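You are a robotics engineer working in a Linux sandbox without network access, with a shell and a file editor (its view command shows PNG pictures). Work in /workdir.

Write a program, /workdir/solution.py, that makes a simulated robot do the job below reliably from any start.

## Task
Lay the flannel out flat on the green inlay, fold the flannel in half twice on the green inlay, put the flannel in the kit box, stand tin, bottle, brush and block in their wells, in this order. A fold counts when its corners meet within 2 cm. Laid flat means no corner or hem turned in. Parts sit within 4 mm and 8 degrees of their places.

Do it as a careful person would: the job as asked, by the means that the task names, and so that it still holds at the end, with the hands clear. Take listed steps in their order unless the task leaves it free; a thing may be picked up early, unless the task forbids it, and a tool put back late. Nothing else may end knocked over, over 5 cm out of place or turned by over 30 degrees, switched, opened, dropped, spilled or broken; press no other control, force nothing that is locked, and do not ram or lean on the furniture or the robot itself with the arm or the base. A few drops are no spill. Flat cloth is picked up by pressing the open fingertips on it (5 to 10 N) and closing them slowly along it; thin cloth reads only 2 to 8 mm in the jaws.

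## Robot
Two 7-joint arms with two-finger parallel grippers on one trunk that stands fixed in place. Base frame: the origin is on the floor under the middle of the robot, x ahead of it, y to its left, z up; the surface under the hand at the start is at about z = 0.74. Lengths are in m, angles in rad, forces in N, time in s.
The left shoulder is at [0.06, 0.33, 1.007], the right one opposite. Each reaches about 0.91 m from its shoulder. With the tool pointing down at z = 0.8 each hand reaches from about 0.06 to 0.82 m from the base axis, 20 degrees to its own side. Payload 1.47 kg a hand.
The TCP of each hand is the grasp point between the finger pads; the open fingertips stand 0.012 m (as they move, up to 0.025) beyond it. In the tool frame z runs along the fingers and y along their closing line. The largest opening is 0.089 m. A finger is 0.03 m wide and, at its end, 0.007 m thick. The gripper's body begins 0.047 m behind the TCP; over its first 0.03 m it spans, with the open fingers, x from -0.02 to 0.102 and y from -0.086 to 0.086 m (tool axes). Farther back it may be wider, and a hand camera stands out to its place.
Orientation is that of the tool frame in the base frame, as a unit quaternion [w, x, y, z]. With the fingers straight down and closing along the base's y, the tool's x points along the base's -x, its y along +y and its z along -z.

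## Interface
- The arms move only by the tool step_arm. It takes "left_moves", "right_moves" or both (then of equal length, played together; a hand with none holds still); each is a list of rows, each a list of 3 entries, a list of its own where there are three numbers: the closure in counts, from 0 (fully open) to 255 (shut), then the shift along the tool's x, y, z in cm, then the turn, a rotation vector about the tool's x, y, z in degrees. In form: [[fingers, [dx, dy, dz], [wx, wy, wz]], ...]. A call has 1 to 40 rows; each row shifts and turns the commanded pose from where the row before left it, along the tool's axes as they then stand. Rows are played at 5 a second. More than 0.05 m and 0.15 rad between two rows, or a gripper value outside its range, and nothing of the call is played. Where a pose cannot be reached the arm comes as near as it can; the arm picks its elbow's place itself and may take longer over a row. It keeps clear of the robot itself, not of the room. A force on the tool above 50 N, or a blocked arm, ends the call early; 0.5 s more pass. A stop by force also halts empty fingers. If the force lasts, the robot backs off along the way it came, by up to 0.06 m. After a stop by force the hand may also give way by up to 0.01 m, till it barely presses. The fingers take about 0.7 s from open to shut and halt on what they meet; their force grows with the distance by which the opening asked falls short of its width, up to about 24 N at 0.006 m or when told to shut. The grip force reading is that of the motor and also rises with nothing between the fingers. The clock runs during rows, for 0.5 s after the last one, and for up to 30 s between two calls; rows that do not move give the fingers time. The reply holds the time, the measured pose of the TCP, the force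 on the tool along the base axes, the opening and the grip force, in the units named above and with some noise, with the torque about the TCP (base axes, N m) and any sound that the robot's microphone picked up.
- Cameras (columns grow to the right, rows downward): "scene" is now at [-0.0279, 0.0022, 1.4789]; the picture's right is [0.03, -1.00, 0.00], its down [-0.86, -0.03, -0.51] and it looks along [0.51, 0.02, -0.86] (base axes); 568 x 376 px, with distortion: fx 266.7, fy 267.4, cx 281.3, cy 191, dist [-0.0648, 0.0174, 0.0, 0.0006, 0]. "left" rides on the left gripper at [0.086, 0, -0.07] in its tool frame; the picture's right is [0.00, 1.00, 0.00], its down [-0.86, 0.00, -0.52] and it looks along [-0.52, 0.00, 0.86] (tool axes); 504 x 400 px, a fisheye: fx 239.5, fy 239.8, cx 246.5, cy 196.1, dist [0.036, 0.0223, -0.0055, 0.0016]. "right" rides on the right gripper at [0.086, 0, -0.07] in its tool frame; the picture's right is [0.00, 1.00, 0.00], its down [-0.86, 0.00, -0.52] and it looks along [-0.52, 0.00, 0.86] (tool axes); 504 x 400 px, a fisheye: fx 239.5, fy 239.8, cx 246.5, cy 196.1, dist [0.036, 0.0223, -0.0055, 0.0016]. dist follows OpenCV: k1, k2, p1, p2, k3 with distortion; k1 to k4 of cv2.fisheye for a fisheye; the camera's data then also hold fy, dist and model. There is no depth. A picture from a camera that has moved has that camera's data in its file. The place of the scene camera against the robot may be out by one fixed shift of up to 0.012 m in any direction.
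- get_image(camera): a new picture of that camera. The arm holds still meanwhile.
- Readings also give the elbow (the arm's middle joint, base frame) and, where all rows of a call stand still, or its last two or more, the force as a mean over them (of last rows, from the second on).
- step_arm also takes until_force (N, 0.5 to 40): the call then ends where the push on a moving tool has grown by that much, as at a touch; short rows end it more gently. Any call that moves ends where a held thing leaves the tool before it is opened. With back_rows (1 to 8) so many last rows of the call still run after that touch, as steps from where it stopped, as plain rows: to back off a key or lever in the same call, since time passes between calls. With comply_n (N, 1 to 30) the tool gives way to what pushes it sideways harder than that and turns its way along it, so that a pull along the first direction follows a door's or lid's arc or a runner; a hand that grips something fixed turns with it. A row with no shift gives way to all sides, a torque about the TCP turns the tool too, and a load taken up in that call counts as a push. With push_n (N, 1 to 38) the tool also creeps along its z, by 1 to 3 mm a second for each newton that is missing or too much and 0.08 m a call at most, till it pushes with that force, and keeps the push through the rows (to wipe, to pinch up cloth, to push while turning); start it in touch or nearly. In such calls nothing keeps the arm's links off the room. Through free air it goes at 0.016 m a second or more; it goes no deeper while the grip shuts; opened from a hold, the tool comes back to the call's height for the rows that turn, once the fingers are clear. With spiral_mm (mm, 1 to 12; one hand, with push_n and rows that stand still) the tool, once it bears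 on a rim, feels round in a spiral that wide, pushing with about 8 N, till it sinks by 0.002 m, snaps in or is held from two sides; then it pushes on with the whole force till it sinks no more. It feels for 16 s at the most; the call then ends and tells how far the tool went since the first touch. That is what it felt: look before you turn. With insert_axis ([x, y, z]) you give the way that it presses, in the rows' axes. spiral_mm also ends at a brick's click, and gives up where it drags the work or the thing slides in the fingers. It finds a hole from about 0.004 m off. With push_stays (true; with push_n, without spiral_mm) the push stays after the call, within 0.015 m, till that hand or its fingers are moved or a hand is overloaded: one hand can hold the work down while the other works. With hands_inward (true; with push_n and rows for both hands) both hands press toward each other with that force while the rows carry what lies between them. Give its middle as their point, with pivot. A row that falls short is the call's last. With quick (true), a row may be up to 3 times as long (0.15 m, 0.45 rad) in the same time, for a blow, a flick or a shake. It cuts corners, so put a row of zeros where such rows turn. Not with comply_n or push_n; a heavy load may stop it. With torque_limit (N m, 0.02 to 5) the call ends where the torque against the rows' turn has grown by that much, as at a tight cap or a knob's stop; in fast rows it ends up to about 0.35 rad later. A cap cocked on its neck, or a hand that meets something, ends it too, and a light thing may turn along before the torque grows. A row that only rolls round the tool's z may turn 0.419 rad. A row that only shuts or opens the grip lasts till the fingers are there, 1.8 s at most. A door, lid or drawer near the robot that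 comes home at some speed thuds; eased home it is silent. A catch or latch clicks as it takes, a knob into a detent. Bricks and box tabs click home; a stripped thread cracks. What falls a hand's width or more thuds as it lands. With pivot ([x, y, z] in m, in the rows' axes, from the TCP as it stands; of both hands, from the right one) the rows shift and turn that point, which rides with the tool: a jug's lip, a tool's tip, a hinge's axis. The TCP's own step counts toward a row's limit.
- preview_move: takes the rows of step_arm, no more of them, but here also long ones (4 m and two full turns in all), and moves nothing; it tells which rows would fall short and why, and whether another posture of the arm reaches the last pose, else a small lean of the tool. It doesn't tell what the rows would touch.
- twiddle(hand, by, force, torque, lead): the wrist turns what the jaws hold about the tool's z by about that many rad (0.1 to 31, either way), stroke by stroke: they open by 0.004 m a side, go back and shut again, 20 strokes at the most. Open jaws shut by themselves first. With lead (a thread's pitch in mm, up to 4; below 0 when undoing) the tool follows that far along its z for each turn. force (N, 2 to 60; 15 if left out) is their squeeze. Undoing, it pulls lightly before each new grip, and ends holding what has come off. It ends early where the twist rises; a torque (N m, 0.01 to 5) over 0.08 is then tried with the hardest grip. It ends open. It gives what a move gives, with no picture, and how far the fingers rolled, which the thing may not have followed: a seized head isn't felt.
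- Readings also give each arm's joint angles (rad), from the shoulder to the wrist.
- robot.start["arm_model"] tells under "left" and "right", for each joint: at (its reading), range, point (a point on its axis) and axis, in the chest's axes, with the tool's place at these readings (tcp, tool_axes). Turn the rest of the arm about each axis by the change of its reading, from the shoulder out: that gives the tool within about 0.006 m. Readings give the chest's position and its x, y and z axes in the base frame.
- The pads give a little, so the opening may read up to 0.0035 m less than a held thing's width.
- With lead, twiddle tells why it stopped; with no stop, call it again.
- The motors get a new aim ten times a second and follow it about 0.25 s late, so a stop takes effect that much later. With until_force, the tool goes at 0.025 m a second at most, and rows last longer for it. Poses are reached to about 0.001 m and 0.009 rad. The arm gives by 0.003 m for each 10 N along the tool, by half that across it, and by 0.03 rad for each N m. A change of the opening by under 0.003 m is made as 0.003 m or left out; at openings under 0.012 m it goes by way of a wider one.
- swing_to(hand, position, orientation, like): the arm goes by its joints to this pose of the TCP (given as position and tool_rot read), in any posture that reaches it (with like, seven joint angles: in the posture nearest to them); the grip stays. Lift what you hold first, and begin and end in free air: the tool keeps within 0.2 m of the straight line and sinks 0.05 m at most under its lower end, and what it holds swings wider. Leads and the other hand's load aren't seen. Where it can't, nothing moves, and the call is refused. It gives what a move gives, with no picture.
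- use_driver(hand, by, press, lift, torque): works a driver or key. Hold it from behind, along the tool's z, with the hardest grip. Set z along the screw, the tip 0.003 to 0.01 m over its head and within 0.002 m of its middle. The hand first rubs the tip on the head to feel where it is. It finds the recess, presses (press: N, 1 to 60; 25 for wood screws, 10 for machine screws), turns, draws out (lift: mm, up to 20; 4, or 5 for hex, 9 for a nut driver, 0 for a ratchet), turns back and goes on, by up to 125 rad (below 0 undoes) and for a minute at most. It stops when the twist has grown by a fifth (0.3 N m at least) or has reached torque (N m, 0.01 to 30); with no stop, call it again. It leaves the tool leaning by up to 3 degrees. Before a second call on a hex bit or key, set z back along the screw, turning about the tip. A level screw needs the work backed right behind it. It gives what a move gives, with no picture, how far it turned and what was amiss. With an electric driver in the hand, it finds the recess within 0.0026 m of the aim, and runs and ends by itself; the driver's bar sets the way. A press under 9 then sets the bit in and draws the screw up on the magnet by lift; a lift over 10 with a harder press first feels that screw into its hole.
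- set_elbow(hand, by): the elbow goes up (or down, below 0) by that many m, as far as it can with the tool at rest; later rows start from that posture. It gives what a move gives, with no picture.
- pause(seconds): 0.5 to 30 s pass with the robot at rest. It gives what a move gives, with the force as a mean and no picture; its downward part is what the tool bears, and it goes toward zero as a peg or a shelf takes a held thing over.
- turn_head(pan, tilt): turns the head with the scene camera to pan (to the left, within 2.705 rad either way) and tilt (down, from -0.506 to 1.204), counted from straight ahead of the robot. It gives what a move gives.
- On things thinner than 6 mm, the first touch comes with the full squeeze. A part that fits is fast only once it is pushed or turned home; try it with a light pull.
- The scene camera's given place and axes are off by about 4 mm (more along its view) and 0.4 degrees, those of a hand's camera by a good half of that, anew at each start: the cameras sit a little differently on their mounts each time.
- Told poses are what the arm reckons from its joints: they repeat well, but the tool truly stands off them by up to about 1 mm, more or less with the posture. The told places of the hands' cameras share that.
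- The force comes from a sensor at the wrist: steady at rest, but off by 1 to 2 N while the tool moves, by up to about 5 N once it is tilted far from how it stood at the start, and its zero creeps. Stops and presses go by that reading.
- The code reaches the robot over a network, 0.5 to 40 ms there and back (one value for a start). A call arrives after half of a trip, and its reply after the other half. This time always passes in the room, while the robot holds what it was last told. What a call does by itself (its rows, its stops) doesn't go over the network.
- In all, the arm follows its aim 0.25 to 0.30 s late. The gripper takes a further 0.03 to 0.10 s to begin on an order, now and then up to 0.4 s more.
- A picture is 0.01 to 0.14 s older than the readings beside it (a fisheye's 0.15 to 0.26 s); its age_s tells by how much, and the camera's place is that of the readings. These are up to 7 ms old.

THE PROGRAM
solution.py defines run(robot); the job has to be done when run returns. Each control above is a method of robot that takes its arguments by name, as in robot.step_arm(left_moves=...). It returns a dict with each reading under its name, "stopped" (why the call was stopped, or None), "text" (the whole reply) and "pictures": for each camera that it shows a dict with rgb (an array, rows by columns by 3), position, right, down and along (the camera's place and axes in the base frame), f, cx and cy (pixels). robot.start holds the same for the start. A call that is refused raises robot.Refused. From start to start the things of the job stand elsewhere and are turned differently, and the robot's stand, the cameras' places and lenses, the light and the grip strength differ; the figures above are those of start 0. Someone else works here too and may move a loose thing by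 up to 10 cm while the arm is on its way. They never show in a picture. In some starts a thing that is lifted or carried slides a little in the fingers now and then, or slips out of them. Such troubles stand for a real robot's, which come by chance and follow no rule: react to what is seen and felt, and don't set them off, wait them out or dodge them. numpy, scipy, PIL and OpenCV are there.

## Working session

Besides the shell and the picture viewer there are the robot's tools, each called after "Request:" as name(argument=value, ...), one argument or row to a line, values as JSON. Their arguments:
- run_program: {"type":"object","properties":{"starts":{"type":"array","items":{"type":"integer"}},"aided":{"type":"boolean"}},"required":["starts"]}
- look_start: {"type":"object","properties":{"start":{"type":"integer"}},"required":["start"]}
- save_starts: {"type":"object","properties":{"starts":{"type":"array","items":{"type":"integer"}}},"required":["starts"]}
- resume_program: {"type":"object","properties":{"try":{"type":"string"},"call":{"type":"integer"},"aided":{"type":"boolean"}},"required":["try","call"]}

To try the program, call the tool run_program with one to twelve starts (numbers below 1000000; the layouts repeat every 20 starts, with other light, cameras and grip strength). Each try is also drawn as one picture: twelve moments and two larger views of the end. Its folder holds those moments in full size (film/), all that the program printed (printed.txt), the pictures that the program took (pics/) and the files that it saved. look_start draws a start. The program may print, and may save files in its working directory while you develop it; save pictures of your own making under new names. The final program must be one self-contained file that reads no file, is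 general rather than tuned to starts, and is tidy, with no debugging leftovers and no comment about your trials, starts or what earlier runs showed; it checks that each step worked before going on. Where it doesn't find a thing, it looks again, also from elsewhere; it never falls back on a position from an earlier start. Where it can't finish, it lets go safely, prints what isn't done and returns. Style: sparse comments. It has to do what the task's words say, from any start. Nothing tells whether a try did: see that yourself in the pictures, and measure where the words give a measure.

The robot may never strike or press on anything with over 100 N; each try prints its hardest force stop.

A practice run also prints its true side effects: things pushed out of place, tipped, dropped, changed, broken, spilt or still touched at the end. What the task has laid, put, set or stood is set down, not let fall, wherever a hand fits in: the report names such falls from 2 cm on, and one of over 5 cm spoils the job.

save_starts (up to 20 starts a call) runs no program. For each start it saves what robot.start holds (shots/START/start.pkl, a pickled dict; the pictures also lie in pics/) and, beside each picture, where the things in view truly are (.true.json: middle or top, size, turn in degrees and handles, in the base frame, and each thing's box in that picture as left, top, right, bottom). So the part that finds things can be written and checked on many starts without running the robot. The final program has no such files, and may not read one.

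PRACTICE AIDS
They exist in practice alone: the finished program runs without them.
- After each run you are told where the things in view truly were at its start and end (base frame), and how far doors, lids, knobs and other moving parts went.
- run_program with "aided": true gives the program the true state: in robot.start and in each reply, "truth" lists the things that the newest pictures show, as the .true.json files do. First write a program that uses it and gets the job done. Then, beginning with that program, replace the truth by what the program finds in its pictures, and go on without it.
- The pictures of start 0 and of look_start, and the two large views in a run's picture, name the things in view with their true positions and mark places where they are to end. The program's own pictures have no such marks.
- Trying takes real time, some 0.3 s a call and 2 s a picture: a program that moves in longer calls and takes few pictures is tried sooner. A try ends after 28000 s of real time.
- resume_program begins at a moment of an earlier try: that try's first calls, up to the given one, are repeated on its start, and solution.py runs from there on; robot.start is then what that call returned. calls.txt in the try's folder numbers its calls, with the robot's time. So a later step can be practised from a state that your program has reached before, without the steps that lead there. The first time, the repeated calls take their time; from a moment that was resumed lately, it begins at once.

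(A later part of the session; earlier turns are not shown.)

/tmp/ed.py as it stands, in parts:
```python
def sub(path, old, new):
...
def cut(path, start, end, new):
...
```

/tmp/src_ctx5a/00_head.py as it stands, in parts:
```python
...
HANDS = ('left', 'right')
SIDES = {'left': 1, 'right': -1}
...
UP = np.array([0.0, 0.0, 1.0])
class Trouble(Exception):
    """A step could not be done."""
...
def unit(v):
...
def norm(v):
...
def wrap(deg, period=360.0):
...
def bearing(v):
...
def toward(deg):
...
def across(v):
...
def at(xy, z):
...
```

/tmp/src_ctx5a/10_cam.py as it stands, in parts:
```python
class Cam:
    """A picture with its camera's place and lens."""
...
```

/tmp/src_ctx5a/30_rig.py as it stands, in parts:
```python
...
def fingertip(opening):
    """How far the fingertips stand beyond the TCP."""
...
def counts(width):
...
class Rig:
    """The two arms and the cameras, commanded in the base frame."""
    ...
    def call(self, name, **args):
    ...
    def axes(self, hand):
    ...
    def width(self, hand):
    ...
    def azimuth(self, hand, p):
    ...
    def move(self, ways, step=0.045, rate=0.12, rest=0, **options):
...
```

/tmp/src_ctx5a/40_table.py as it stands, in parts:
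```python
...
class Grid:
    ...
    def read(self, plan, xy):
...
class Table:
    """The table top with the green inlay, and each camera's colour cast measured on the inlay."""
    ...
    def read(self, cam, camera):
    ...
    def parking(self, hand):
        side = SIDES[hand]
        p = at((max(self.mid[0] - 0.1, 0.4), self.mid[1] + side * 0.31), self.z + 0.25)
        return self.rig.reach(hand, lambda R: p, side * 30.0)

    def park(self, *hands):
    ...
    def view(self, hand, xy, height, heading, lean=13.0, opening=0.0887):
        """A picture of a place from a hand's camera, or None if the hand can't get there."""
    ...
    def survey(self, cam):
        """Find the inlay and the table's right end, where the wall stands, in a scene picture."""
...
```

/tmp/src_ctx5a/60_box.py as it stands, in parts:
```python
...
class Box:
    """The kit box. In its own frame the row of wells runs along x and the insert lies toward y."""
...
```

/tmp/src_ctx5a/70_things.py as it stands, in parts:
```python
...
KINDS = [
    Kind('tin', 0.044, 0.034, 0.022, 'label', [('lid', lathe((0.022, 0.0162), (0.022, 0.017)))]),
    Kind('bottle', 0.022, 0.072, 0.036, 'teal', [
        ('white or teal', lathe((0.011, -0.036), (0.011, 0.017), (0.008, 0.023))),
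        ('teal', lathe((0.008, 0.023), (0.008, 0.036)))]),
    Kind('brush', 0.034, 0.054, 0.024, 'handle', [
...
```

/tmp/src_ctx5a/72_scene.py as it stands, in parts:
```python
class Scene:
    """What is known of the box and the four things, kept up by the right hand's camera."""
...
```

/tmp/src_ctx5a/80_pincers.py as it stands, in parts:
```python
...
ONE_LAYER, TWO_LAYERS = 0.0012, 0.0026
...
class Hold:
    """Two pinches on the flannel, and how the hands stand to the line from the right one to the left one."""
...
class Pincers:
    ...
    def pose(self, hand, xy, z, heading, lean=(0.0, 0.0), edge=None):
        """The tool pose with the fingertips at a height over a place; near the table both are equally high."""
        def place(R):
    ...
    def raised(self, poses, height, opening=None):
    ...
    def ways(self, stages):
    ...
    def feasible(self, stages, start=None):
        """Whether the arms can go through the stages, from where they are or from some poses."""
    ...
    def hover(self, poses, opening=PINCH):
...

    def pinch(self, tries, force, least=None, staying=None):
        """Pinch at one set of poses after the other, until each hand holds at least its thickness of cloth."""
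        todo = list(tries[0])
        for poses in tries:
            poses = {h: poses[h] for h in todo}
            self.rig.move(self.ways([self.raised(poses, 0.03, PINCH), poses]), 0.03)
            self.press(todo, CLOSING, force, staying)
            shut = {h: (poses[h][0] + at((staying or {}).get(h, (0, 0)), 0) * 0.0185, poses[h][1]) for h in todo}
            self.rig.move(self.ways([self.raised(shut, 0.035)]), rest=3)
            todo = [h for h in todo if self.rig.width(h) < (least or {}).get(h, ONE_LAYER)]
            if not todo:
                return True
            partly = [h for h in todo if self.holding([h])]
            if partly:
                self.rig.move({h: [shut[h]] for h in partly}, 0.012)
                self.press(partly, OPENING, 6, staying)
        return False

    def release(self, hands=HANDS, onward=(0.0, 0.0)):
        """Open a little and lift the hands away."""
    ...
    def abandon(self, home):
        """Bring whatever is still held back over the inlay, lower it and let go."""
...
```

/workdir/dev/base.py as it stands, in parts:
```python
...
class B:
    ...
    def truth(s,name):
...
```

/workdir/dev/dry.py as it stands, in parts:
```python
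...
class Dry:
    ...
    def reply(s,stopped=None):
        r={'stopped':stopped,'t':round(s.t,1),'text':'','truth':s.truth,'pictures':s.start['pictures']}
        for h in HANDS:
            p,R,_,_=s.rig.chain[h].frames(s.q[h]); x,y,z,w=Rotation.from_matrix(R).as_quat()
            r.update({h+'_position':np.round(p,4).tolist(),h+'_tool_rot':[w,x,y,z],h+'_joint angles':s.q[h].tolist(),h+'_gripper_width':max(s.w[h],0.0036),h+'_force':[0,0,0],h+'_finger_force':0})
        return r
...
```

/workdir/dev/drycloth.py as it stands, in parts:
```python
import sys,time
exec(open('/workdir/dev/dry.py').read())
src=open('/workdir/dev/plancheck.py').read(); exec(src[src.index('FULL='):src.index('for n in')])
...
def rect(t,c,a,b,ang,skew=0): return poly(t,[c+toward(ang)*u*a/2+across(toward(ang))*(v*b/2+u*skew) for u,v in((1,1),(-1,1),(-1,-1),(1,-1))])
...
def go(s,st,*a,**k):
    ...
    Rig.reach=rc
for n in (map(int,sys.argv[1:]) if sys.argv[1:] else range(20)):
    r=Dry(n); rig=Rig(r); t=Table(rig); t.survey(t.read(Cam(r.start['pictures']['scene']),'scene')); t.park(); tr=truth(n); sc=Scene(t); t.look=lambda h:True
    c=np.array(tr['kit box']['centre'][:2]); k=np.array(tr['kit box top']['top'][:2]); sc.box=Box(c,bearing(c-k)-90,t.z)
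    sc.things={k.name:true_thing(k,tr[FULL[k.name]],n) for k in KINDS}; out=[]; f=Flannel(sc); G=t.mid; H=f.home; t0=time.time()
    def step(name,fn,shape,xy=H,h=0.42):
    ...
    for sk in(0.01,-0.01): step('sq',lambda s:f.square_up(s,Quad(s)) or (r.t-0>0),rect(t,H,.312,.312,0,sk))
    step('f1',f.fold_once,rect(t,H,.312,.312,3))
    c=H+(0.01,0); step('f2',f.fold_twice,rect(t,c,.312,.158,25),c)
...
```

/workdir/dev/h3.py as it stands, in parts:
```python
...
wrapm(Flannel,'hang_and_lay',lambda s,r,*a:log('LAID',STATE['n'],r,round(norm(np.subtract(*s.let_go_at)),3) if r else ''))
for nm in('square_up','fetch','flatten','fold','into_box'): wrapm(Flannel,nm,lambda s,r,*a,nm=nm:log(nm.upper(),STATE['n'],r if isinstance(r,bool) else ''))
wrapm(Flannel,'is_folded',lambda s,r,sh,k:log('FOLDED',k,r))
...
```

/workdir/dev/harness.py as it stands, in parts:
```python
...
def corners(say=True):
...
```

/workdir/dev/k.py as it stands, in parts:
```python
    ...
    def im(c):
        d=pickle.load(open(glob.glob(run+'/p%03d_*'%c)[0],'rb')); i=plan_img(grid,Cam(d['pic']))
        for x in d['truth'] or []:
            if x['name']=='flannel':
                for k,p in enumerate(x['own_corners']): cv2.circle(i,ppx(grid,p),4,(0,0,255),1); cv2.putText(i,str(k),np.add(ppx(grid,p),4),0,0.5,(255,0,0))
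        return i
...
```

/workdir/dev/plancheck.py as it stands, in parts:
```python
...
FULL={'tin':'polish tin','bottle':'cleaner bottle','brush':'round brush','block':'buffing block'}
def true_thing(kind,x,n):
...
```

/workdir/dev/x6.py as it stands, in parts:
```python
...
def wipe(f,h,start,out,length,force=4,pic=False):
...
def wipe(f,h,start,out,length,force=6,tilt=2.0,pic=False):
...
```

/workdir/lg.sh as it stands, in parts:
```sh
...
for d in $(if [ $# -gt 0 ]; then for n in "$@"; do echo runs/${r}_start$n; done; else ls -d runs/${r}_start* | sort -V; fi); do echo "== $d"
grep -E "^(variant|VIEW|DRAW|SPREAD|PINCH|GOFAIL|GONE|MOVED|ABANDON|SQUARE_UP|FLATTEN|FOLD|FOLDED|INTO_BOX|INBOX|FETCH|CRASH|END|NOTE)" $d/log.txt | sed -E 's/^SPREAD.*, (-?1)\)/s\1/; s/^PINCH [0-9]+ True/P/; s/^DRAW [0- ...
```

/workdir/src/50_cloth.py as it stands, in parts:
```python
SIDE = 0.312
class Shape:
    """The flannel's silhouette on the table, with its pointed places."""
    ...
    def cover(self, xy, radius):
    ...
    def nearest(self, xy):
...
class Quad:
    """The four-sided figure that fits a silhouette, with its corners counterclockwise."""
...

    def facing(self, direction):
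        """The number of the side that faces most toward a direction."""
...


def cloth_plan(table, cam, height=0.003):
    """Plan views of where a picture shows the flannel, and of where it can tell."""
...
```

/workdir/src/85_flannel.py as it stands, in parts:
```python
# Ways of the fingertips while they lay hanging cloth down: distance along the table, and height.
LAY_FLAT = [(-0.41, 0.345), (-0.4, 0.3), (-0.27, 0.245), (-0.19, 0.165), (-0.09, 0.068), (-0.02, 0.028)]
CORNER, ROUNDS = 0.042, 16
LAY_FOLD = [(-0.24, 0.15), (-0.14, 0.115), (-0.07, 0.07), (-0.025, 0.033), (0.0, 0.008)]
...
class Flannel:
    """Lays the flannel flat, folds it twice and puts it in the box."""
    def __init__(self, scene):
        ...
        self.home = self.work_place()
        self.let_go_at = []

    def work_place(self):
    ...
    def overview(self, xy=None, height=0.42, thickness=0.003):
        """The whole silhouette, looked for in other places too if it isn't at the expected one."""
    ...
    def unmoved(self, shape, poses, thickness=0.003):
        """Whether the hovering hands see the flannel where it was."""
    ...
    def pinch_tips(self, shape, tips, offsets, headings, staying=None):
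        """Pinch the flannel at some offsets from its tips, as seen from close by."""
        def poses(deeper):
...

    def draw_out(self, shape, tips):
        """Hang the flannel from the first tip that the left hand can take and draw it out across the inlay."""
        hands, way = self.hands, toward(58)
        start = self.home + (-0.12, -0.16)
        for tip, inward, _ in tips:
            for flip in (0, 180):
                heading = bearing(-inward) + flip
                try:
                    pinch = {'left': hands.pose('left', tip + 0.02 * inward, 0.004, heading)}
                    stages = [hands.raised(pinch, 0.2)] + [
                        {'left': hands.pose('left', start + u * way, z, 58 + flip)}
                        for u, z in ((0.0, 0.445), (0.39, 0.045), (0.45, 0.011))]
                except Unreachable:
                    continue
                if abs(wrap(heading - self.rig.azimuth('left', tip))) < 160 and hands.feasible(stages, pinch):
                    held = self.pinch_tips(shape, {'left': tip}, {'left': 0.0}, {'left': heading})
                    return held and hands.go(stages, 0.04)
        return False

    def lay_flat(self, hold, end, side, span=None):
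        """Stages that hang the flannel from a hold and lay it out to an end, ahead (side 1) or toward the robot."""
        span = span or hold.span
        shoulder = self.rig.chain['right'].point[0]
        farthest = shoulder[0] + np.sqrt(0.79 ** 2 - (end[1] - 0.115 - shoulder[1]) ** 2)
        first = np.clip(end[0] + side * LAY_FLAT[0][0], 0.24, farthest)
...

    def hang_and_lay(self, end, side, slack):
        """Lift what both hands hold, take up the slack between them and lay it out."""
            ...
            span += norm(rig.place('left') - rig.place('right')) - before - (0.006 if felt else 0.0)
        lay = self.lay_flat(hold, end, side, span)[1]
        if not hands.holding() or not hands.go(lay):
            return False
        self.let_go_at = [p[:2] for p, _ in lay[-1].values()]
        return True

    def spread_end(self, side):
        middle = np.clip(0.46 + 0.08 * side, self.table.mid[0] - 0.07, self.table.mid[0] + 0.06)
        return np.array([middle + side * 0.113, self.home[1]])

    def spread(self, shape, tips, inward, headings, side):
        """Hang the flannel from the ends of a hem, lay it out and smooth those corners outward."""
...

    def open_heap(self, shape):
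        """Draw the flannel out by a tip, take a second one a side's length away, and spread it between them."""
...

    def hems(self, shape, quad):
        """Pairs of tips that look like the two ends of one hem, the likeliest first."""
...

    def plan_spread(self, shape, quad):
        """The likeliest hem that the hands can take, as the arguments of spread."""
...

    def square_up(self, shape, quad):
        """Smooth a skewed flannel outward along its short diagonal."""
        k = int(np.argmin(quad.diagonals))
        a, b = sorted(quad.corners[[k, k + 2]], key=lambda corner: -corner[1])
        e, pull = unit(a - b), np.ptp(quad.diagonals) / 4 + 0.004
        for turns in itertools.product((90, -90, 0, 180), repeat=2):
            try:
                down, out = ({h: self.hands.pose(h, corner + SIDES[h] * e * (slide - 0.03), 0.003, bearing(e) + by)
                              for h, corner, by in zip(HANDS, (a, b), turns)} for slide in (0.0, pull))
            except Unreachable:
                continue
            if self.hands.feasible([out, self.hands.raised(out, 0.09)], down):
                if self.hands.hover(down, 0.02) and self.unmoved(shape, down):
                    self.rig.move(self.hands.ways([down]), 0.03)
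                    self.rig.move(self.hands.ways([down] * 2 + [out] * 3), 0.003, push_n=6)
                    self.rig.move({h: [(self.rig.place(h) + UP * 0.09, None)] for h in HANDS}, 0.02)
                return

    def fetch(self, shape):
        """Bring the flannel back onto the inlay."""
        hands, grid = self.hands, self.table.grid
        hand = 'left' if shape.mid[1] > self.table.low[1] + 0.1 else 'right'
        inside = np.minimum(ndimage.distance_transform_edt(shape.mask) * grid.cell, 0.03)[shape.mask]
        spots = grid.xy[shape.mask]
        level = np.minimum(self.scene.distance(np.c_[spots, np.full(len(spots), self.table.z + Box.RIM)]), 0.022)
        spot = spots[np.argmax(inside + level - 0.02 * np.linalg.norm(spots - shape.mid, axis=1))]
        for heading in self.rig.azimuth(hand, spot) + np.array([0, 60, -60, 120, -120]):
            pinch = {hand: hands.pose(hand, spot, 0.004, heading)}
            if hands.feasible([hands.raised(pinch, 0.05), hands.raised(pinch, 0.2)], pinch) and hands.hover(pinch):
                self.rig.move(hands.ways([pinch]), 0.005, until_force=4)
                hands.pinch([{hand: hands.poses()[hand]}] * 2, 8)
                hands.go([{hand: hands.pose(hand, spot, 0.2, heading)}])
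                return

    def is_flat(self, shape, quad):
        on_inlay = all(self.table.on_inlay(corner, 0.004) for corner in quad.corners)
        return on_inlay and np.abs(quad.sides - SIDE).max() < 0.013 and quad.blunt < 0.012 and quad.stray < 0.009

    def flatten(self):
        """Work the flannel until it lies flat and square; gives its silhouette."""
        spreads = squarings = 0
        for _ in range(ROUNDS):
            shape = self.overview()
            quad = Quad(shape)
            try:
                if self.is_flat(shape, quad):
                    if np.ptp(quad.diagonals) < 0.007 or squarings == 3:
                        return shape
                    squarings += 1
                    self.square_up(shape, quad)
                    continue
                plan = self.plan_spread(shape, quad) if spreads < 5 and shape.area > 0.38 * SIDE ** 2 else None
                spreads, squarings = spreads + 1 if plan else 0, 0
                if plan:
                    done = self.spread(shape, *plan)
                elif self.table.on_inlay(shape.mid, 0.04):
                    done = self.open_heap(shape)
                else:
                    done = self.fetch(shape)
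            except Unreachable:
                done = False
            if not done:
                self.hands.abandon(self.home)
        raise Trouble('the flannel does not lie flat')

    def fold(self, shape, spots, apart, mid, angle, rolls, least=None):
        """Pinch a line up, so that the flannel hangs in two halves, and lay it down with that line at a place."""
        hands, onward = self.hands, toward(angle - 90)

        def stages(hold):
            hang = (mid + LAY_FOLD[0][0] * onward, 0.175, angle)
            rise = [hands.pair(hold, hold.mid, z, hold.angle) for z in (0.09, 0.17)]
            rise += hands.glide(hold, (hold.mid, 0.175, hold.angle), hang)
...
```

View /tmp/a.png

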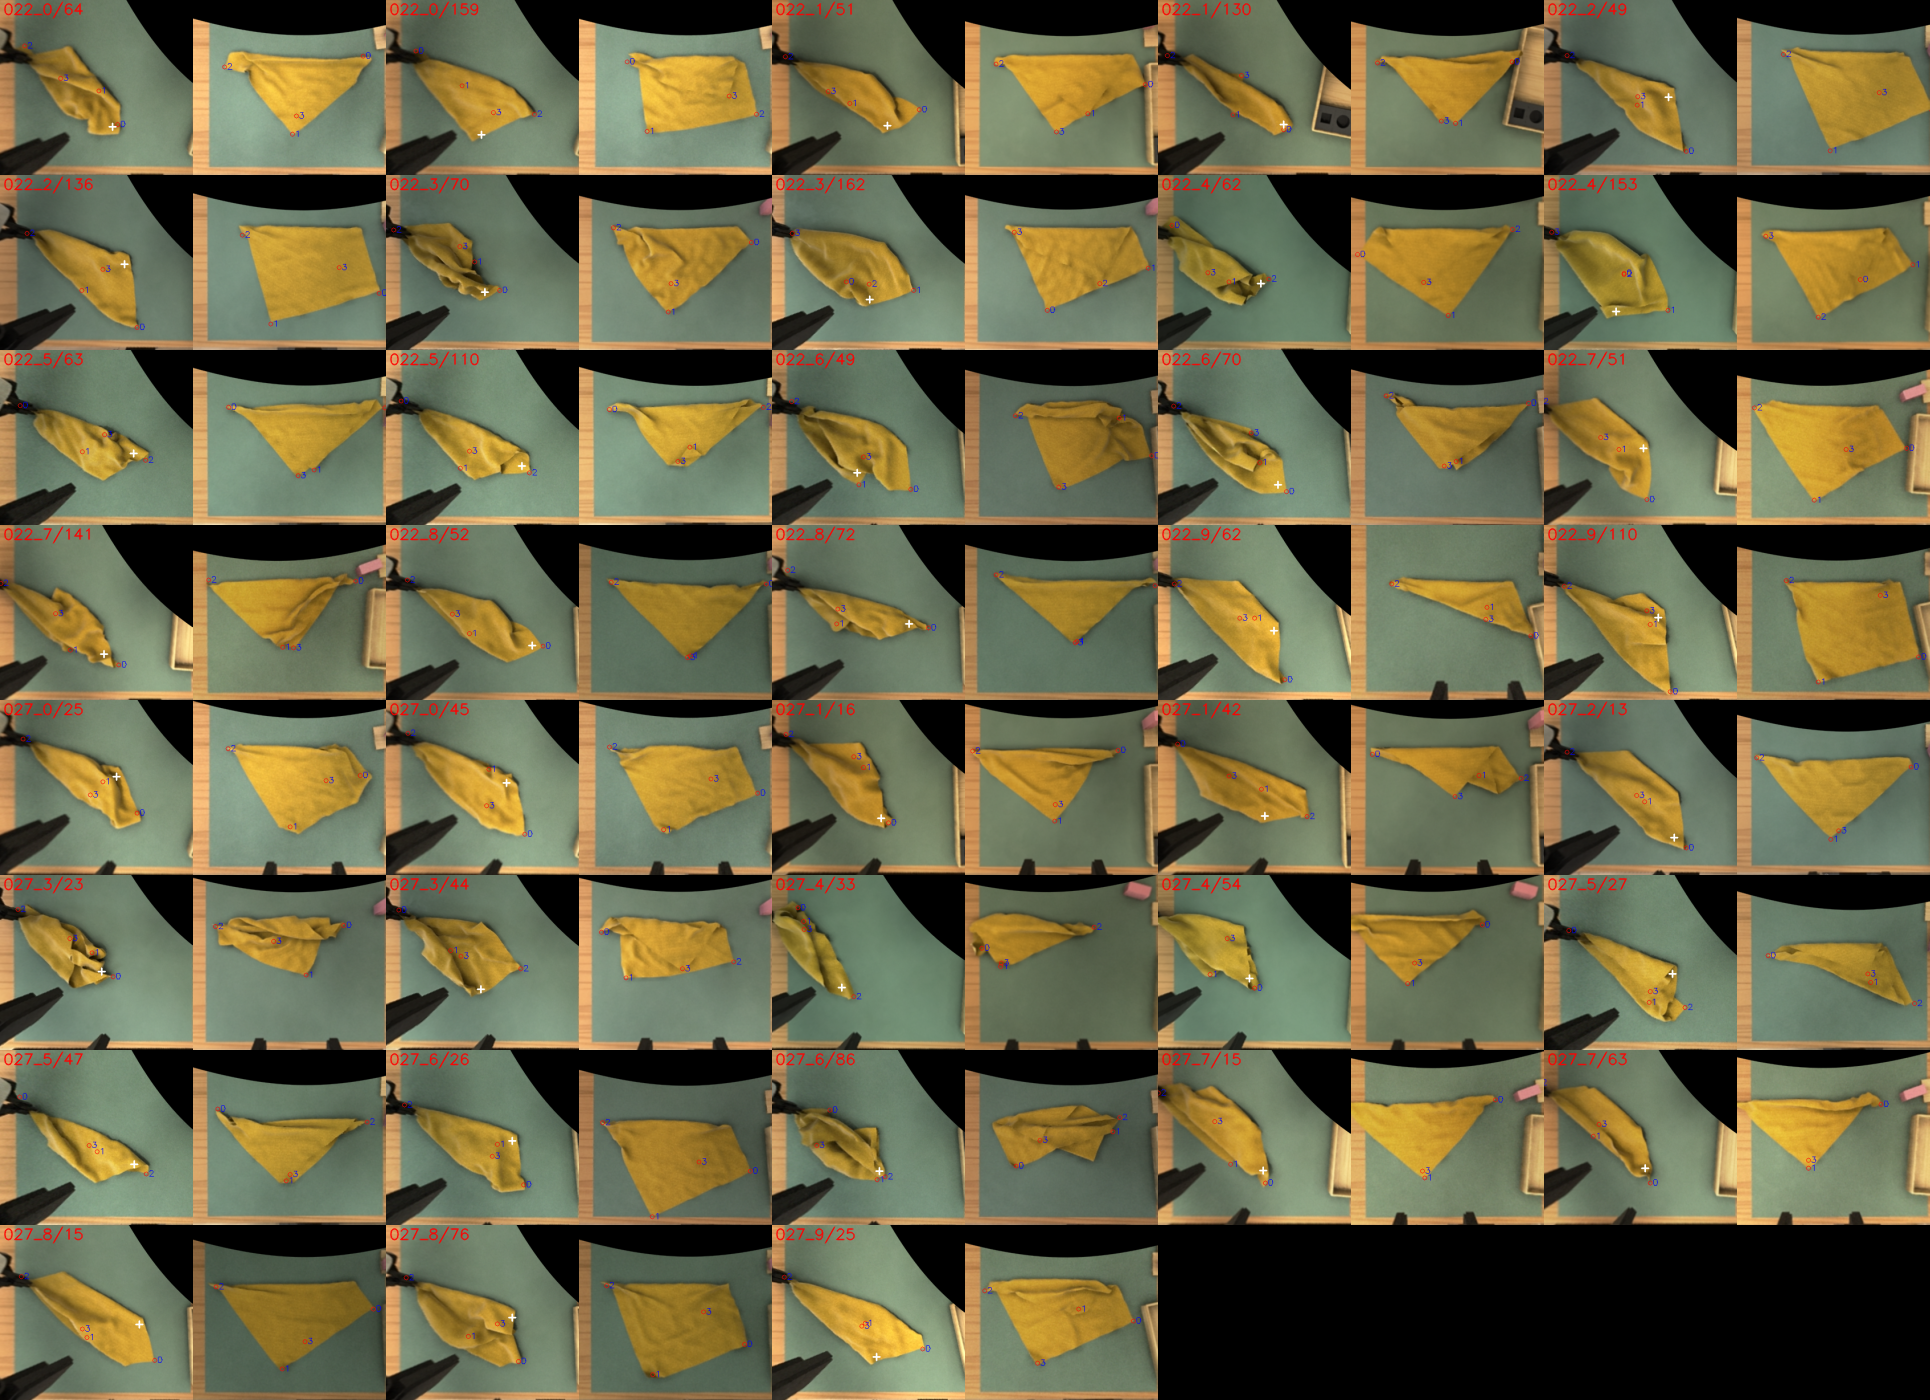

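```bash
cd /workdir && cp -r src /tmp/src_ctx6a && sed -n '/^# 8[2-9] /p' runs/034_start8/log.txt | cut -c1-260; sed -n '/^# 6[3-6] /p' runs/034_start9/log.txt | cut -c1-260; grep -A3 SHORT runs/034_start[89]/log.txt | cut -c1-300 | head; sed -n '/^# [6-9] /p' runs/034_start5/log.txt | cut -c1-200; cat /tmp/ed.py; cat src/72_scene.py | sed -n 1,60p
```

```text
# 82 step_arm  t=193.9 (4)   l [0.4323, 0.2522, 0.8583] F[0.0, 0.1, 0.0] w0.0408/0.0 r [0.5723, 0.0999, 0.8581] F[0.0, 0.1, -0.3] w0.0388/0.0
# 83 get_image left t=None (2)  
# 84 get_image right t=None (1)  
# 85 step_arm  t=195.6 (3)   l [0.4342, 0.2508, 0.7694] F[0.3, -0.1, -0.5] w0.0408/0.1 r [0.5725, 0.0994, 0.7696] F[0.1, -0.1, 0.1] w0.0388/0.2
# 86 step_arm  t=197.8 (12)   l [0.454, 0.25, 0.767] F[-0.8, 0.4, 7.1] w0.0016/28.0 r [0.5697, 0.1168, 0.7663] F[0.3, -1.7, 7.0] w0.0032/7.4
# 87 step_arm  t=199.2 (9)   l [0.4516, 0.2519, 0.7998] F[0.2, -0.1, -0.1] w0.0016/27.7 r [0.5651, 0.1154, 0.7979] F[0.2, -0.4, -0.2] w0.0032/7.6
# 88 step_arm  t=201.1 (11)   l [0.4467, 0.2571, 0.7867] F[0.6, -0.1, -0.1] w0.0016/27.5 r [0.5698, 0.1106, 0.788] F[0.3, 0.2, -0.3] w0.0032/7.1
# 89 step_arm  t=203.1 (7)   l [0.4469, 0.2566, 0.8871] F[0.8, -0.3, 0.1] w0.0228/0.1 r [0.5689, 0.1107, 0.8882] F[0.3, -0.1, 0.2] w0.022/0.1
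# 63 step_arm  t=144.2 (5)   l [0.4515, 0.2902, 0.77] F[-0.3, 0.0, 0.1] w0.0403/0.0 r [0.569, 0.1437, 0.769] F[-0.4, 0.1, 0.5] w0.0409/0.0
# 64 step_arm  t=146.3 (10)   l [0.4708, 0.2902, 0.7665] F[-2.4, 3.4, 6.8] w0.0023/4.3 r [0.5688, 0.1615, 0.7663] F[0.7, -3.5, 7.4] w0.0043/8.3
# 65 step_arm  t=147.7 (7)   l [0.4688, 0.2902, 0.7993] F[-1.8, 5.2, -0.6] w0.002/4.1 r [0.565, 0.1608, 0.7973] F[2.2, -5.2, 0.7] w0.0032/6.6
# 66 step_arm  t=150.3 (7)   l [0.4697, 0.2901, 0.9004] F[-1.2, 7.7, -0.3] w0.022/0.0 r [0.5664, 0.1628, 0.8986] F[0.6, -7.8, 0.7] w0.0223/0.0
runs/034_start8/log.txt:   SHORT {'left': 0.005} ["left joints allow a turn about the tool's z of: [1.571, -4.538]"] [0.318, -0.009, 0.223, 2.609, 0.017, 0.548, -1.494]
runs/034_start8/log.txt-PINCH 11 True [0.002]
runs/034_start8/log.txt-# 12 step_arm  t=30.4 (53)   l [0.4089, 0.1143, 1.0974] F[-0.2, -0.7, 0.2] w0.002/28.0
runs/034_start8/log.txt-# 13 step_arm  t=33.5 (23)   l [0.5898, 0.4029, 0.778] F[-0.3, -0.1, -0.2] w0.002/27.8
--
runs/034_start8/log.txt:   SHORT {'right': 0.006} ["right joints allow a turn about the tool's z of: [3.84, -3.316]"] [0.419, 0.82, 0.604, 1.485, -0.52, 1.005, -0.04]
runs/034_start8/log.txt-# 21 step_arm  t=45.1 (8)   r [0.4679, 0.1542, 0.7693] F[-0.1, 0.1, 0.7] w0.04/0.2
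runs/034_start8/log.txt-# 22 step_arm  t=52.7 (55)   r [0.4678, 0.1559, 0.7675] F[-0.7, 0.0, 7.8] w0.0036/4.8
runs/034_start8/log.txt-# 23 step_arm  t=54.1 (11)   r [0.4665, 0.1522, 0.7974] F[0.4, 0.2, -0.2] w0.0024/27.9
runs/034_start8/log.txt:   SHORT {'right': 0.007} ["right joints allow a turn about the tool's z of: [3.84, -3.142]"] [0.44, 0.836, 0.593, 1.459, -0.517, 1.009, -0.051]
# 6 step_arm  t=9.3 (1)   l [0.4772, -0.0237, 1.1152] F[0.0, 0.2, 0.0] w0.0408/0.1
# 7 get_image left t=None (1)  
# 8 swing_to  t=11.5 (3)   l [0.5546, -0.0708, 0.8585] F[0.3, -0.3, -0.3] w0.0408/0.2
# 9 get_image left t=None (2)  
def sub(path, old, new):
    path='/workdir/src/'+path
    s=open(path).read(); assert s.count(old)==1,(path,old[:60],s.count(old)); open(path,'w').write(s.replace(old,new))
def cut(path, start, end, new):
    path='/workdir/src/'+path
    s=open(path).read(); a=s.index(start); b=s.index(end,a) if end else len(s); open(path,'w').write(s[:a]+new+s[b:])
class Scene:
    """What is known of the box and the four things, kept up by the right hand's camera."""

    LOOKOUTS = [(-0.02, -0.36, 0.42, 0), (0.12, -0.2, 0.32, 30), (0.1, -0.46, 0.32, 0), (-0.12, -0.2, 0.34, 60),
                (0.02, 0.0, 0.34, 30), (-0.1, -0.45, 0.34, 90), (0.05, 0.12, 0.3, 60), (0.2, -0.34, 0.26, 0)]

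    def __init__(self, table):
        self.table, self.rig = table, table.rig
        self.box = None
        self.things = {}
        self.stowed = []

    def survey(self, wanted=()):
        """Look over the table, from more and more places until the box and the wanted things show."""
        cams, box, things = [], None, {}
        for dx, dy, height, heading in self.LOOKOUTS:
            cam = self.table.view('right', self.table.mid + (dx, dy), height, heading)
            if cam is None:
                continue
            cams.append(cam)
            box = box or self.spot_box(cam)
            if len(cams) < 3:
                continue
            for kind in KINDS:
                if kind.name not in things and kind.name not in self.stowed:
                    thing = locate(self.table, cams, kind)
                    if thing:
                        things[kind.name] = thing
            if box and all(name in things for name in wanted):
                break
        if box is None:
            raise Trouble('the kit box is not to be seen')
        self.box, self.things = box, things

    def find_box(self):
        """Check from above that the box stands where it stood, else look for it anew."""
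        self.table.park('left')
        cam = self.table.view('right', self.box.mid, 0.3, self.rig.azimuth('right', self.box.mid))
        box = cam and self.spot_box(cam)
        if box and norm(box.mid - self.box.mid) < 0.01:
            self.box = box
        else:
            self.survey()

    def spot_box(self, cam):
        box = Box.search(self.table, cam)
        return box if box and box.refine(cam, self.empty_wells()) else None

    def empty_wells(self):
        return [name for name in Box.WELLS if name not in self.stowed]

    def around(self, xy):
        """Close pictures of a place from three sides."""
        cams = []
        azimuth = self.rig.azimuth('right', xy)
        offsets = [-115, 0, 115]
        if wrap(aim_of(self.rig.axes('right'))[0] - azimuth) > 0:
            offsets.reverse()
        for offset in offsets:
            heading = azimuth + offset
```

```bash
cd /workdir && cat > /tmp/e.py <<'E'
exec(open('/tmp/ed.py').read())
F='85_flannel.py'
sub(F,"(-0.09, 0.068), (-0.02, 0.028)]","(-0.105, 0.078), (-0.035, 0.02)]")
sub(F,"CORNER, ROUNDS = 0.042, 16","CORNER, ROUNDS, SWAY = 0.042, 16, 0")
cut(F,"    def draw_out(","    def lay_flat(",'''    def draw_out(self, shape, tips):
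        """Hang the flannel from the first thin tip that the left hand can take and draw it out across the inlay."""
        hands, way = self.hands, toward(58)
        start = self.home + (-0.12, -0.16)
        for (tip, inward, _), skew, flip in itertools.product(tips, (0, 20, -20), (0, 180)):
            heading = bearing(-inward) + flip + skew
            try:
                pinch = {'left': hands.pose('left', tip + 0.02 * inward, 0.004, heading)}
                stages = [hands.raised(pinch, 0.2)] + [
                    {'left': hands.pose('left', start + u * way, z, 58 + flip + skew)}
                    for u, z in ((0.0, 0.445), (0.39, 0.045), (0.45, 0.011))]
            except Unreachable:
                continue
            if abs(wrap(heading - self.rig.azimuth('left', tip))) < 160 and hands.feasible(stages, pinch):
                if not self.pinch_tips(shape, {'left': tip}, {'left': 0.0}, {'left': heading}):
                    return False
                if self.rig.width('left') > TWO_LAYERS and len(self.thick) < 2:
                    self.thick.append(tip)
                    return False
                self.thick = []
                return hands.go(stages, 0.04)
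        return False

''')
sub(F,"        self.let_go_at = []\n","        self.let_go_at, self.thick = [], []\n")
sub(F,"def hang_and_lay(self, end, side, slack):","def hang_and_lay(self, end, side, slack, swing=0.0):")
sub(F,"        lay = self.lay_flat(hold, end, side, span)[1]\n","""        lay = self.lay_flat(hold, end, side, span)[1]
        if swing:
            rig.move({h: [(lay[0][h][0] + (u * swing, 0, 0), lay[0][h][1]) for u in (0, 1, 0, 1, 0)] for h in HANDS}, rest=3)
""")
sub(F,"self.table.mid[0] - 0.07, self.table.mid[0] + 0.06)","self.table.mid[0] - 0.055, self.table.mid[0] + 0.05)")
cut(F,"    def open_heap(","    def hems(",'''    def likely_corners(self, shape):
        """The tips of a heap, first those that are near and look right-angled at any scale."""
        def cost(tip):
            misfit = sum(abs(shape.cover(tip[0], radius) - 0.24) for radius in (0.03, 0.06, 0.09))
            return misfit + 0.5 * tip[0][0] + sum(norm(tip[0] - spot) < 0.07 for spot in self.thick)

        return sorted(shape.tips(), key=cost)

    def shoulders(self, shape, held):
        """Where the hems that run from the far tip of a drawn-out flannel turn into its flanks, the wider one first."""
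        reach = np.linalg.norm(shape.line - held, axis=1)
        far = shape.line[np.argmax(reach)]
        aside = (shape.line - held) @ across(unit(far - held))
        usable = (np.linalg.norm(shape.line - far, axis=1) > 0.085) & (reach > reach.max() - 0.15)
        scores = [np.where(usable & (side * aside > 0), side * aside + 0.45 * reach, 0) for side in (1, -1)]
        return [shape.line[np.argmax(score)] for score in sorted(scores, key=np.max, reverse=True) if score.any()]

    def open_heap(self, shape):
        """Draw the flannel out by a corner, take a hem across from it, and spread it between the two."""
        hands = self.hands
        tips = self.likely_corners(shape)
        for last in (False, True):
            if not self.draw_out(shape, tips):
                return False
            held = self.rig.place('left')[:2]
            views = (self.table.view('right', held + offset, 0.34, -45, 0.0, 0.04) for offset in ((-0.11, -0.33), (-0.1, -0.38)))
            cam = next(filter(None, views), None)
            mask = cloth_plan(self.table, cam)[0] if cam else None
            if cam is None or mask.sum() < 500:
                return False
            shape = Shape(self.table.grid, mask)
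            tips = sorted(shape.tips(150), key=lambda tip: -norm(tip[0] - held))
            if last or not tips or norm(tips[0][0] - held) > 0.32:
                break
            hands.release(['left'], 0.02 * toward(58))
            self.table.park('right')
        end = np.array([np.clip(0.57, self.table.mid[0] + 0.01, self.table.mid[0] + 0.1), self.home[1] + 0.05])
        for tip, flip in itertools.product(self.shoulders(shape, held), (0, 180)):
            heading = bearing(held - tip) + flip
            try:
                pinch = {'left': hands.poses()['left'], 'right': hands.pose('right', tip, 0.004, heading)}
                if not hands.feasible(sum(self.lay_flat(Hold(pinch), end, 1), []), pinch):
                    continue
            except Unreachable:
                continue
            if not self.pinch_tips(shape, {'right': tip}, {'right': 0.0}, {'right': heading}):
                return False
            if not self.hang_and_lay(end, 1, 0.35 - Hold(hands.poses()).span, SWAY):
                return False
            hands.release(HANDS, (0.02, 0.0))
            return True
        return False

''')
cut(F,"    def square_up(","    def fetch(",'''    def square_up(self, shape, quad):
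        """Smooth two opposite corners outward to where they belong; tells whether the hands could."""
        shifts = quad.shifts(SIDE)
        k = int(np.argmax(np.linalg.norm(shifts, axis=1).reshape(2, 2).sum(0)))
        ends = sorted((k, k + 2), key=lambda i: -quad.corners[i][1])
        e = unit(np.subtract(*quad.corners[ends]))
        for turns in itertools.product((90, -90, 0, 180), repeat=2):
            try:
                down, out = ({h: self.hands.pose(h, shape.nearest(quad.corners[i]) + slide * (shifts[i] + 0.003 * SIDES[h] * e)
                                                 - 0.03 * SIDES[h] * e, 0.003, bearing(e) + by)
                              for h, i, by in zip(HANDS, ends, turns)} for slide in (0, 1))
            except Unreachable:
                continue
            if self.hands.feasible([out, self.hands.raised(out, 0.09)], down):
                if self.hands.hover(down, 0.02) and self.unmoved(shape, down):
                    self.rig.move(self.hands.ways([down]), 0.03)
                    self.rig.move(self.hands.ways([down] * 2 + [out] * 3), 0.003, push_n=6)
                    self.rig.move({h: [(self.rig.place(h) + UP * 0.09, None)] for h in HANDS}, 0.02)
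                return True
        return False

    def wipe_open(self, shape, quad, corner):
        """Pin the flannel with one finger while the other one wipes a turned-in corner outward."""
        hands, out = self.hands, unit(corner - quad.mid)
        start = corner - (0.022 + 2 * norm(shape.nearest(corner) - corner)) * out
        for hand, by in itertools.product(HANDS if corner[1] > self.home[1] else HANDS[::-1], (90, -90)):
            try:
                down = {hand: hands.pose(hand, start, 0.003, bearing(out) + by, 2 * out)}
            except Unreachable:
                continue
            p, R = down[hand]
            self.table.park(*set(HANDS) - {hand})
            if abs(wrap(bearing(out) + by - self.rig.azimuth(hand, start))) < 150 and hands.feasible(
                    [{hand: (p + at(0.035 * out, 0), R, 0.08)}], down):
                if hands.hover(down, 0.014) and self.unmoved(shape, down):
                    self.rig.move(hands.ways([down]), 0.03)
                    hands.wipe(hand, out)
                return

''')
cut(F,"    def flatten(","    def fold(",'''    def flatten(self):
        """Work the flannel until it lies flat and square; gives its silhouette."""
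        spreads = pulls = wipes = 0
        for _ in range(ROUNDS):
            shape = self.overview()
            quad = Quad(shape)
            try:
                if self.is_open(shape, quad):
                    corner = max(quad.corners, key=lambda place: norm(shape.nearest(place) - place))
                    if quad.blunt > 0.014 and wipes < 2:
                        wipes += 1
                        self.wipe_open(shape, quad, corner)
                        continue
                    if quad.blunt < 0.014 or spreads >= 3:
                        if np.abs(quad.shifts(SIDE)).max() > 0.004 and pulls < 4 and self.square_up(shape, quad):
                            pulls += 1
                            continue
                        if self.is_flat(shape, quad) or spreads >= 3:
                            return shape
                plan = self.plan_spread(shape, quad) if spreads < 4 and shape.area > 0.42 * SIDE ** 2 else None
                spreads, pulls, wipes = spreads + 1 if plan else 0, 0, 0
                if plan:
                    done = self.spread(shape, *plan)
                elif self.table.on_inlay(shape.mid, 0.04):
                    done = self.open_heap(shape)
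                else:
                    done = self.fetch(shape)
            except Unreachable:
                done = False
            if not done:
                self.hands.abandon(self.home)
        raise Trouble('the flannel does not lie flat')

''')
cut(F,"    def is_flat(","    def flatten(",'''    def is_open(self, shape, quad):
        on_inlay = all(self.table.on_inlay(corner, -0.008) for corner in quad.corners)
        return on_inlay and shape.area > 0.83 * SIDE ** 2 and np.abs(quad.sides - SIDE).max() < 0.05

    def is_flat(self, shape, quad):
        return np.abs(quad.sides - SIDE).max() < 0.016 and quad.blunt < 0.014 and quad.stray < 0.012

''')
sub('50_cloth.py',"    def facing(",'''    def shifts(self, side):
        """The shortest moves that take the corners to those of a square."""
        spokes = (self.corners - self.mid) @ (1, 1j)
        turns = 1j ** np.arange(4)
        moves = side / np.sqrt(2) * turns * np.exp(1j * np.angle(np.sum(spokes / turns))) - spokes
        return np.c_[moves.real, moves.imag]

    def facing(''')
sub('80_pincers.py',"    def pinch(self,",'''    def wipe(self, hand, out):
        """Press and open the jaws, so that one finger stays while the other one slides outward."""
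        side = np.sign(self.rig.axes(hand)[:2, 1] @ out)
        widths = np.r_[0.014, 0.014, np.linspace(0.014, 0.08, 9), 0.08]
        rows = [[counts(new), [0, 50 * side * (new - old), 100 * (fingertip(old) - fingertip(new))], [0, 0, 0]]
                for old, new in zip(widths, widths[1:])]
        self.rig.opening[hand] = widths[-1]
        self.rig.call('step_arm', push_n=6, **{hand + '_moves': rows})
        self.rig.move({hand: [(self.rig.place(hand) + UP * 0.09, None)]})

    def pinch(self,''')
E
python /tmp/e.py && cat > /tmp/p.py <<'E'
exec(open('/workdir/dev/drycloth.py').read().split('for n in (map')[0])
import re
for n in range(20):
    r=Dry(n); rig=Rig(r); t=Table(rig); cam=t.read(Cam(r.start['pictures']['scene']),'scene'); t.survey(cam); t.park(); tr=truth(n); sc=Scene(t); t.look=lambda h:True
    c=np.array(tr['kit box']['centre'][:2]); k=np.array(tr['kit box top']['top'][:2]); sc.box=Box(c,bearing(c-k)-90,t.z)
    sc.things={k.name:true_thing(k,tr[FULL[k.name]],n) for k in KINDS}; out=[]; f=Flannel(sc); LE=[0]
    sh=Shape(t.grid,cloth_plan(t,cam)[0]); tips=f.likely_corners(sh); C=np.array(tr['flannel']['own_corners'])[2,:2]
    r.reply0=r.reply
    def rep(st=None):
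        x=r.reply0(st); x['left_gripper_width']=max(r.w['left'],0.002); return x
    r.reply=rep
    t.view('left',f.home-(0.042,0),0.42,0,10.0,0.04)
    print(n,np.round(t.mid,2),round(norm(tips[0][0]-C),3),np.round(tips[0][0],2),round(bearing(-tips[0][1])),f.draw_out(sh,tips[:1]),out,round(max(LE)),flush=True)
E
time python /tmp/p.py
```

```text
0 [0.47 0.1 ] 0.003 [0.3  0.06] -148 True [] 0
1 [0.48 0.16] 0.02 [0.28 0.09] -131 True [] 0
2 [0.52 0.05] 0.002 [ 0.35 -0.1 ] -112 True [] 9
3 [0.47 0.15] 0.004 [ 0.33 -0.03] -92 False [] 0
4 [0.48 0.09] 0.029 [0.26 0.03] -142 True [] 0
5 [0.58 0.05] 0.009 [ 0.45 -0.14] -124 False [] 0
6 [0.62 0.21] 0.015 [0.41 0.12] -128 True [] 0
7 [0.47 0.16] 0.004 [0.29 0.1 ] -144 True [] 0
8 [0.53 0.2 ] 0.014 [0.37 0.12] -122 True [] 0
9 [0.51 0.2 ] 0.0 [0.32 0.09] -133 True [] 0
10 [0.53 0.15] 0.02 [0.28 0.02] -129 True [] 0
11 [0.46 0.14] 0.019 [ 0.28 -0.02] -140 True [] 0
12 [0.47 0.15] 0.007 [0.26 0.08] -141 True [] 0
13 [0.48 0.21] 0.012 [0.33 0.07] -150 True [] 0
14 [0.53 0.19] 0.013 [0.37 0.16] -130 True [] 0
15 [0.52 0.09] 0.005 [ 0.37 -0.02] -140 True [] 0
16 [0.57 0.15] 0.006 [0.32 0.08] -131 True [] 0
17 [0.47 0.15] 0.006 [0.34 0.01] -107 True [] 0
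18 [0.47 0.14] 0.015 [0.34 0.09] -135 True [] 0
19 [0.51 0.15] 0.008 [ 0.39 -0.02] -92 True [] 0
real	0m7.440s
user	0m7.082s
sys	0m0.459s
```

```bash
cd /workdir && sed -i 's/for n in range(20):/for n in (3,5):/' /tmp/p.py && WHY=1 python /tmp/p.py
```

```text
   why 3 0 5 / 42 -0.011 arms [array([ 0.33, -0.01,  0.98])]
   why 3 0 26 / 51 -0.005 arms [array([ 0.34, -0.01,  1.14])]
   why 3 0 4 / 42 -0.002 arms [array([ 0.33, -0.01,  0.97])]
   why 3 0 7 / 42 -0.009 arms [array([ 0.33, -0.01,  1.  ])]
   why 3 0 22 / 51 -0.005 arms [array([ 0.34, -0.01,  1.11])]
3 [0.47 0.15] 0.004 [ 0.33 -0.03] -92 False [] 0
   why 5 0 6 / 47 -0.013 arms [array([ 0.45, -0.12,  0.99])]
   why 5 0 19 / 46 -0.013 arms [array([ 0.42, -0.14,  1.11])]
   why 5 0 4 / 47 -0.011 arms [array([ 0.46, -0.12,  0.97])]
   why 5 0 21 / 46 -0.011 arms [array([ 0.42, -0.14,  1.13])]
   why 5 0 9 / 47 -0.012 arms [array([ 0.45, -0.12,  1.01])]
   why 5 0 16 / 46 -0.018 arms [array([ 0.43, -0.13,  1.08])]
5 [0.58 0.05] 0.009 [ 0.45 -0.14] -124 False [] 0
```

```bash
cd /workdir && cat > /tmp/e.py <<'E'
exec(open('/tmp/ed.py').read())
sub('40_table.py',"self.mid[1] + side * 0.31)","self.mid[1] - 0.04 + side * 0.35)")
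E
python /tmp/e.py; sed -i 's/for n in (3,5):/for n in range(20):/' /tmp/p.py && python /tmp/p.py | grep -c True; cat > /tmp/e.py <<'E'
s=open('/workdir/dev/h3.py').read()
s=s.replace("for nm in('square_up','fetch',","for nm in('square_up','wipe_open','fetch',")
open('/workdir/dev/h3.py','w').write(s)
s=open('/workdir/lg.sh').read().replace('SQUARE_UP|','SQUARE_UP|WIPE_OPEN|').replace("s/^DRAW","s/^SQUARE_UP [0-9]+ True/SQ/; s/^WIPE_OPEN [0-9]+/WIPE/; s/^DRAW"); open('/workdir/lg.sh','w').write(s)
s=open('/workdir/dev/drycloth.py').read()
s=s.replace("    step('f1'","    for k in range(4): step('w%d'%k,lambda s:f.wipe_open(s,Quad(s),Quad(s).corners[k]) or f.rig.opening['left']>0.07 or f.rig.opening['right']>0.07,rect(t,H,.312,.312,0)); t.park()\n    step('f1'")
s=s.replace("r=Dry(n); rig","r=Dry(n); r.thin=True; rig"); open('/workdir/dev/drycloth.py','w').write(s)
s=open('/workdir/dev/dry.py').read().replace("max(s.w[h],0.0036)","max(s.w[h],0.0026)"); open('/workdir/dev/dry.py','w').write(s)
E
python /tmp/e.py; (python dev/drycloth.py 0 2 5 6 > /tmp/d1.txt & python dev/drycloth.py 3 8 12 16 > /tmp/d2.txt; wait); cat /tmp/d1.txt /tmp/d2.txt
```

```text
20
0 [0.47 0.1 ] -0.02 heap(0,40s) near(23,22s) far(0,22s) L(23,19s) R(23,23s) tri(23,18s) sq(0,11s) sq(0,11s) w0 TRUE(0,10s) w1 TRUE(0,8s) w2 TRUE(0,9s) w3 TRUE(0,8s) f1(14,20s) f2(14,15s) box(14,22s) in(0,0s) fetch FALSE(0,0s) short 0 gap 0.021 sw 19 8s
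2 [0.52 0.05] -0.03 heap(8,40s) near(29,23s) far(0,22s) L(29,24s) R(29,20s) tri(29,23s) sq(0,11s) sq(0,11s) w0 TRUE(0,8s) w1 TRUE(0,8s) w2 TRUE(0,10s) w3 TRUE(0,8s) f1(16,20s) f2(14,16s) box(14,22s) in(0,0s) fetch FALSE(0,0s) short 0 gap 0.031 sw 18 12s
5 [0.58 0.05] -0.03 heap(14,41s) near(38,20s) far(0,18s) L(38,24s) R(38,24s) tri(38,23s) sq(0,11s) sq(0,7s) w0 TRUE(0,10s) w1 TRUE(0,8s) w2 TRUE(0,8s) w3 TRUE(0,8s) f1(28,17s) f2(14,19s) box(23,18s) in(0,0s) fetch FALSE(0,0s) short 0 gap 0.013 sw 14 14s
6 [0.62 0.21] -0.03 heap(0,41s) near(38,22s) far(23,19s) L FALSE(0,0s) R(38,20s) tri(38,18s) sq(0,7s) sq(0,11s) w0 TRUE(0,10s) w1 TRUE(0,8s) w2 TRUE(0,8s) w3 TRUE(0,9s) f1(17,17s) f2(16,16s) box(21,18s) in(0,0s) fetch FALSE(0,0s) short 0 gap 0.031 sw 9 20s
3 [0.47 0.15] 0.0 heap(0,41s) near(29,22s) far(0,22s) L(29,19s) R(29,20s) tri(29,19s) sq(0,11s) sq(0,11s) w0 TRUE(0,8s) w1 TRUE(0,8s) w2 TRUE(0,9s) w3 TRUE(0,9s) f1(14,20s) f2(14,16s) box(24,22s) in(0,0s) fetch FALSE(0,0s) short 0 gap 0.008 sw 17 10s
8 [0.53 0.2 ] -0.02 heap(0,40s) near(38,22s) far(5,22s) L FALSE(0,0s) R(38,23s) tri(38,19s) sq(0,11s) sq(0,11s) w0 TRUE(0,8s) w1 TRUE(0,8s) w2 TRUE(0,9s) w3 TRUE(0,9s) f1(14,20s) f2(14,16s) box(21,17s) in(0,0s) fetch FALSE(0,0s) short 0 gap 0.008 sw 16 18s
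12 [0.47 0.15] 0.07 heap(0,40s) near(35,23s) far(5,22s) L FALSE(0,0s) R(35,23s) tri(38,19s) sq(0,11s) sq(0,11s) w0 TRUE(0,7s) w1 TRUE(0,8s) w2 TRUE(0,9s) w3 TRUE(0,9s) f1(14,20s) f2(14,16s) box(14,17s) in(0,0s) fetch FALSE(0,0s) short 0 gap 0.008 sw 17 16s
16 [0.57 0.15] -0.03 heap(0,40s) near(38,19s) far(0,18s) L(38,19s) R(38,20s) tri(38,18s) sq(0,11s) sq(0,11s) w0 TRUE(0,10s) w1 TRUE(0,8s) w2 TRUE(0,9s) w3 TRUE(0,8s) f1(14,20s) f2(14,16s) box(35,19s) in(0,0s) fetch FALSE(0,0s) short 0 gap 0.011 sw 8 14s
```

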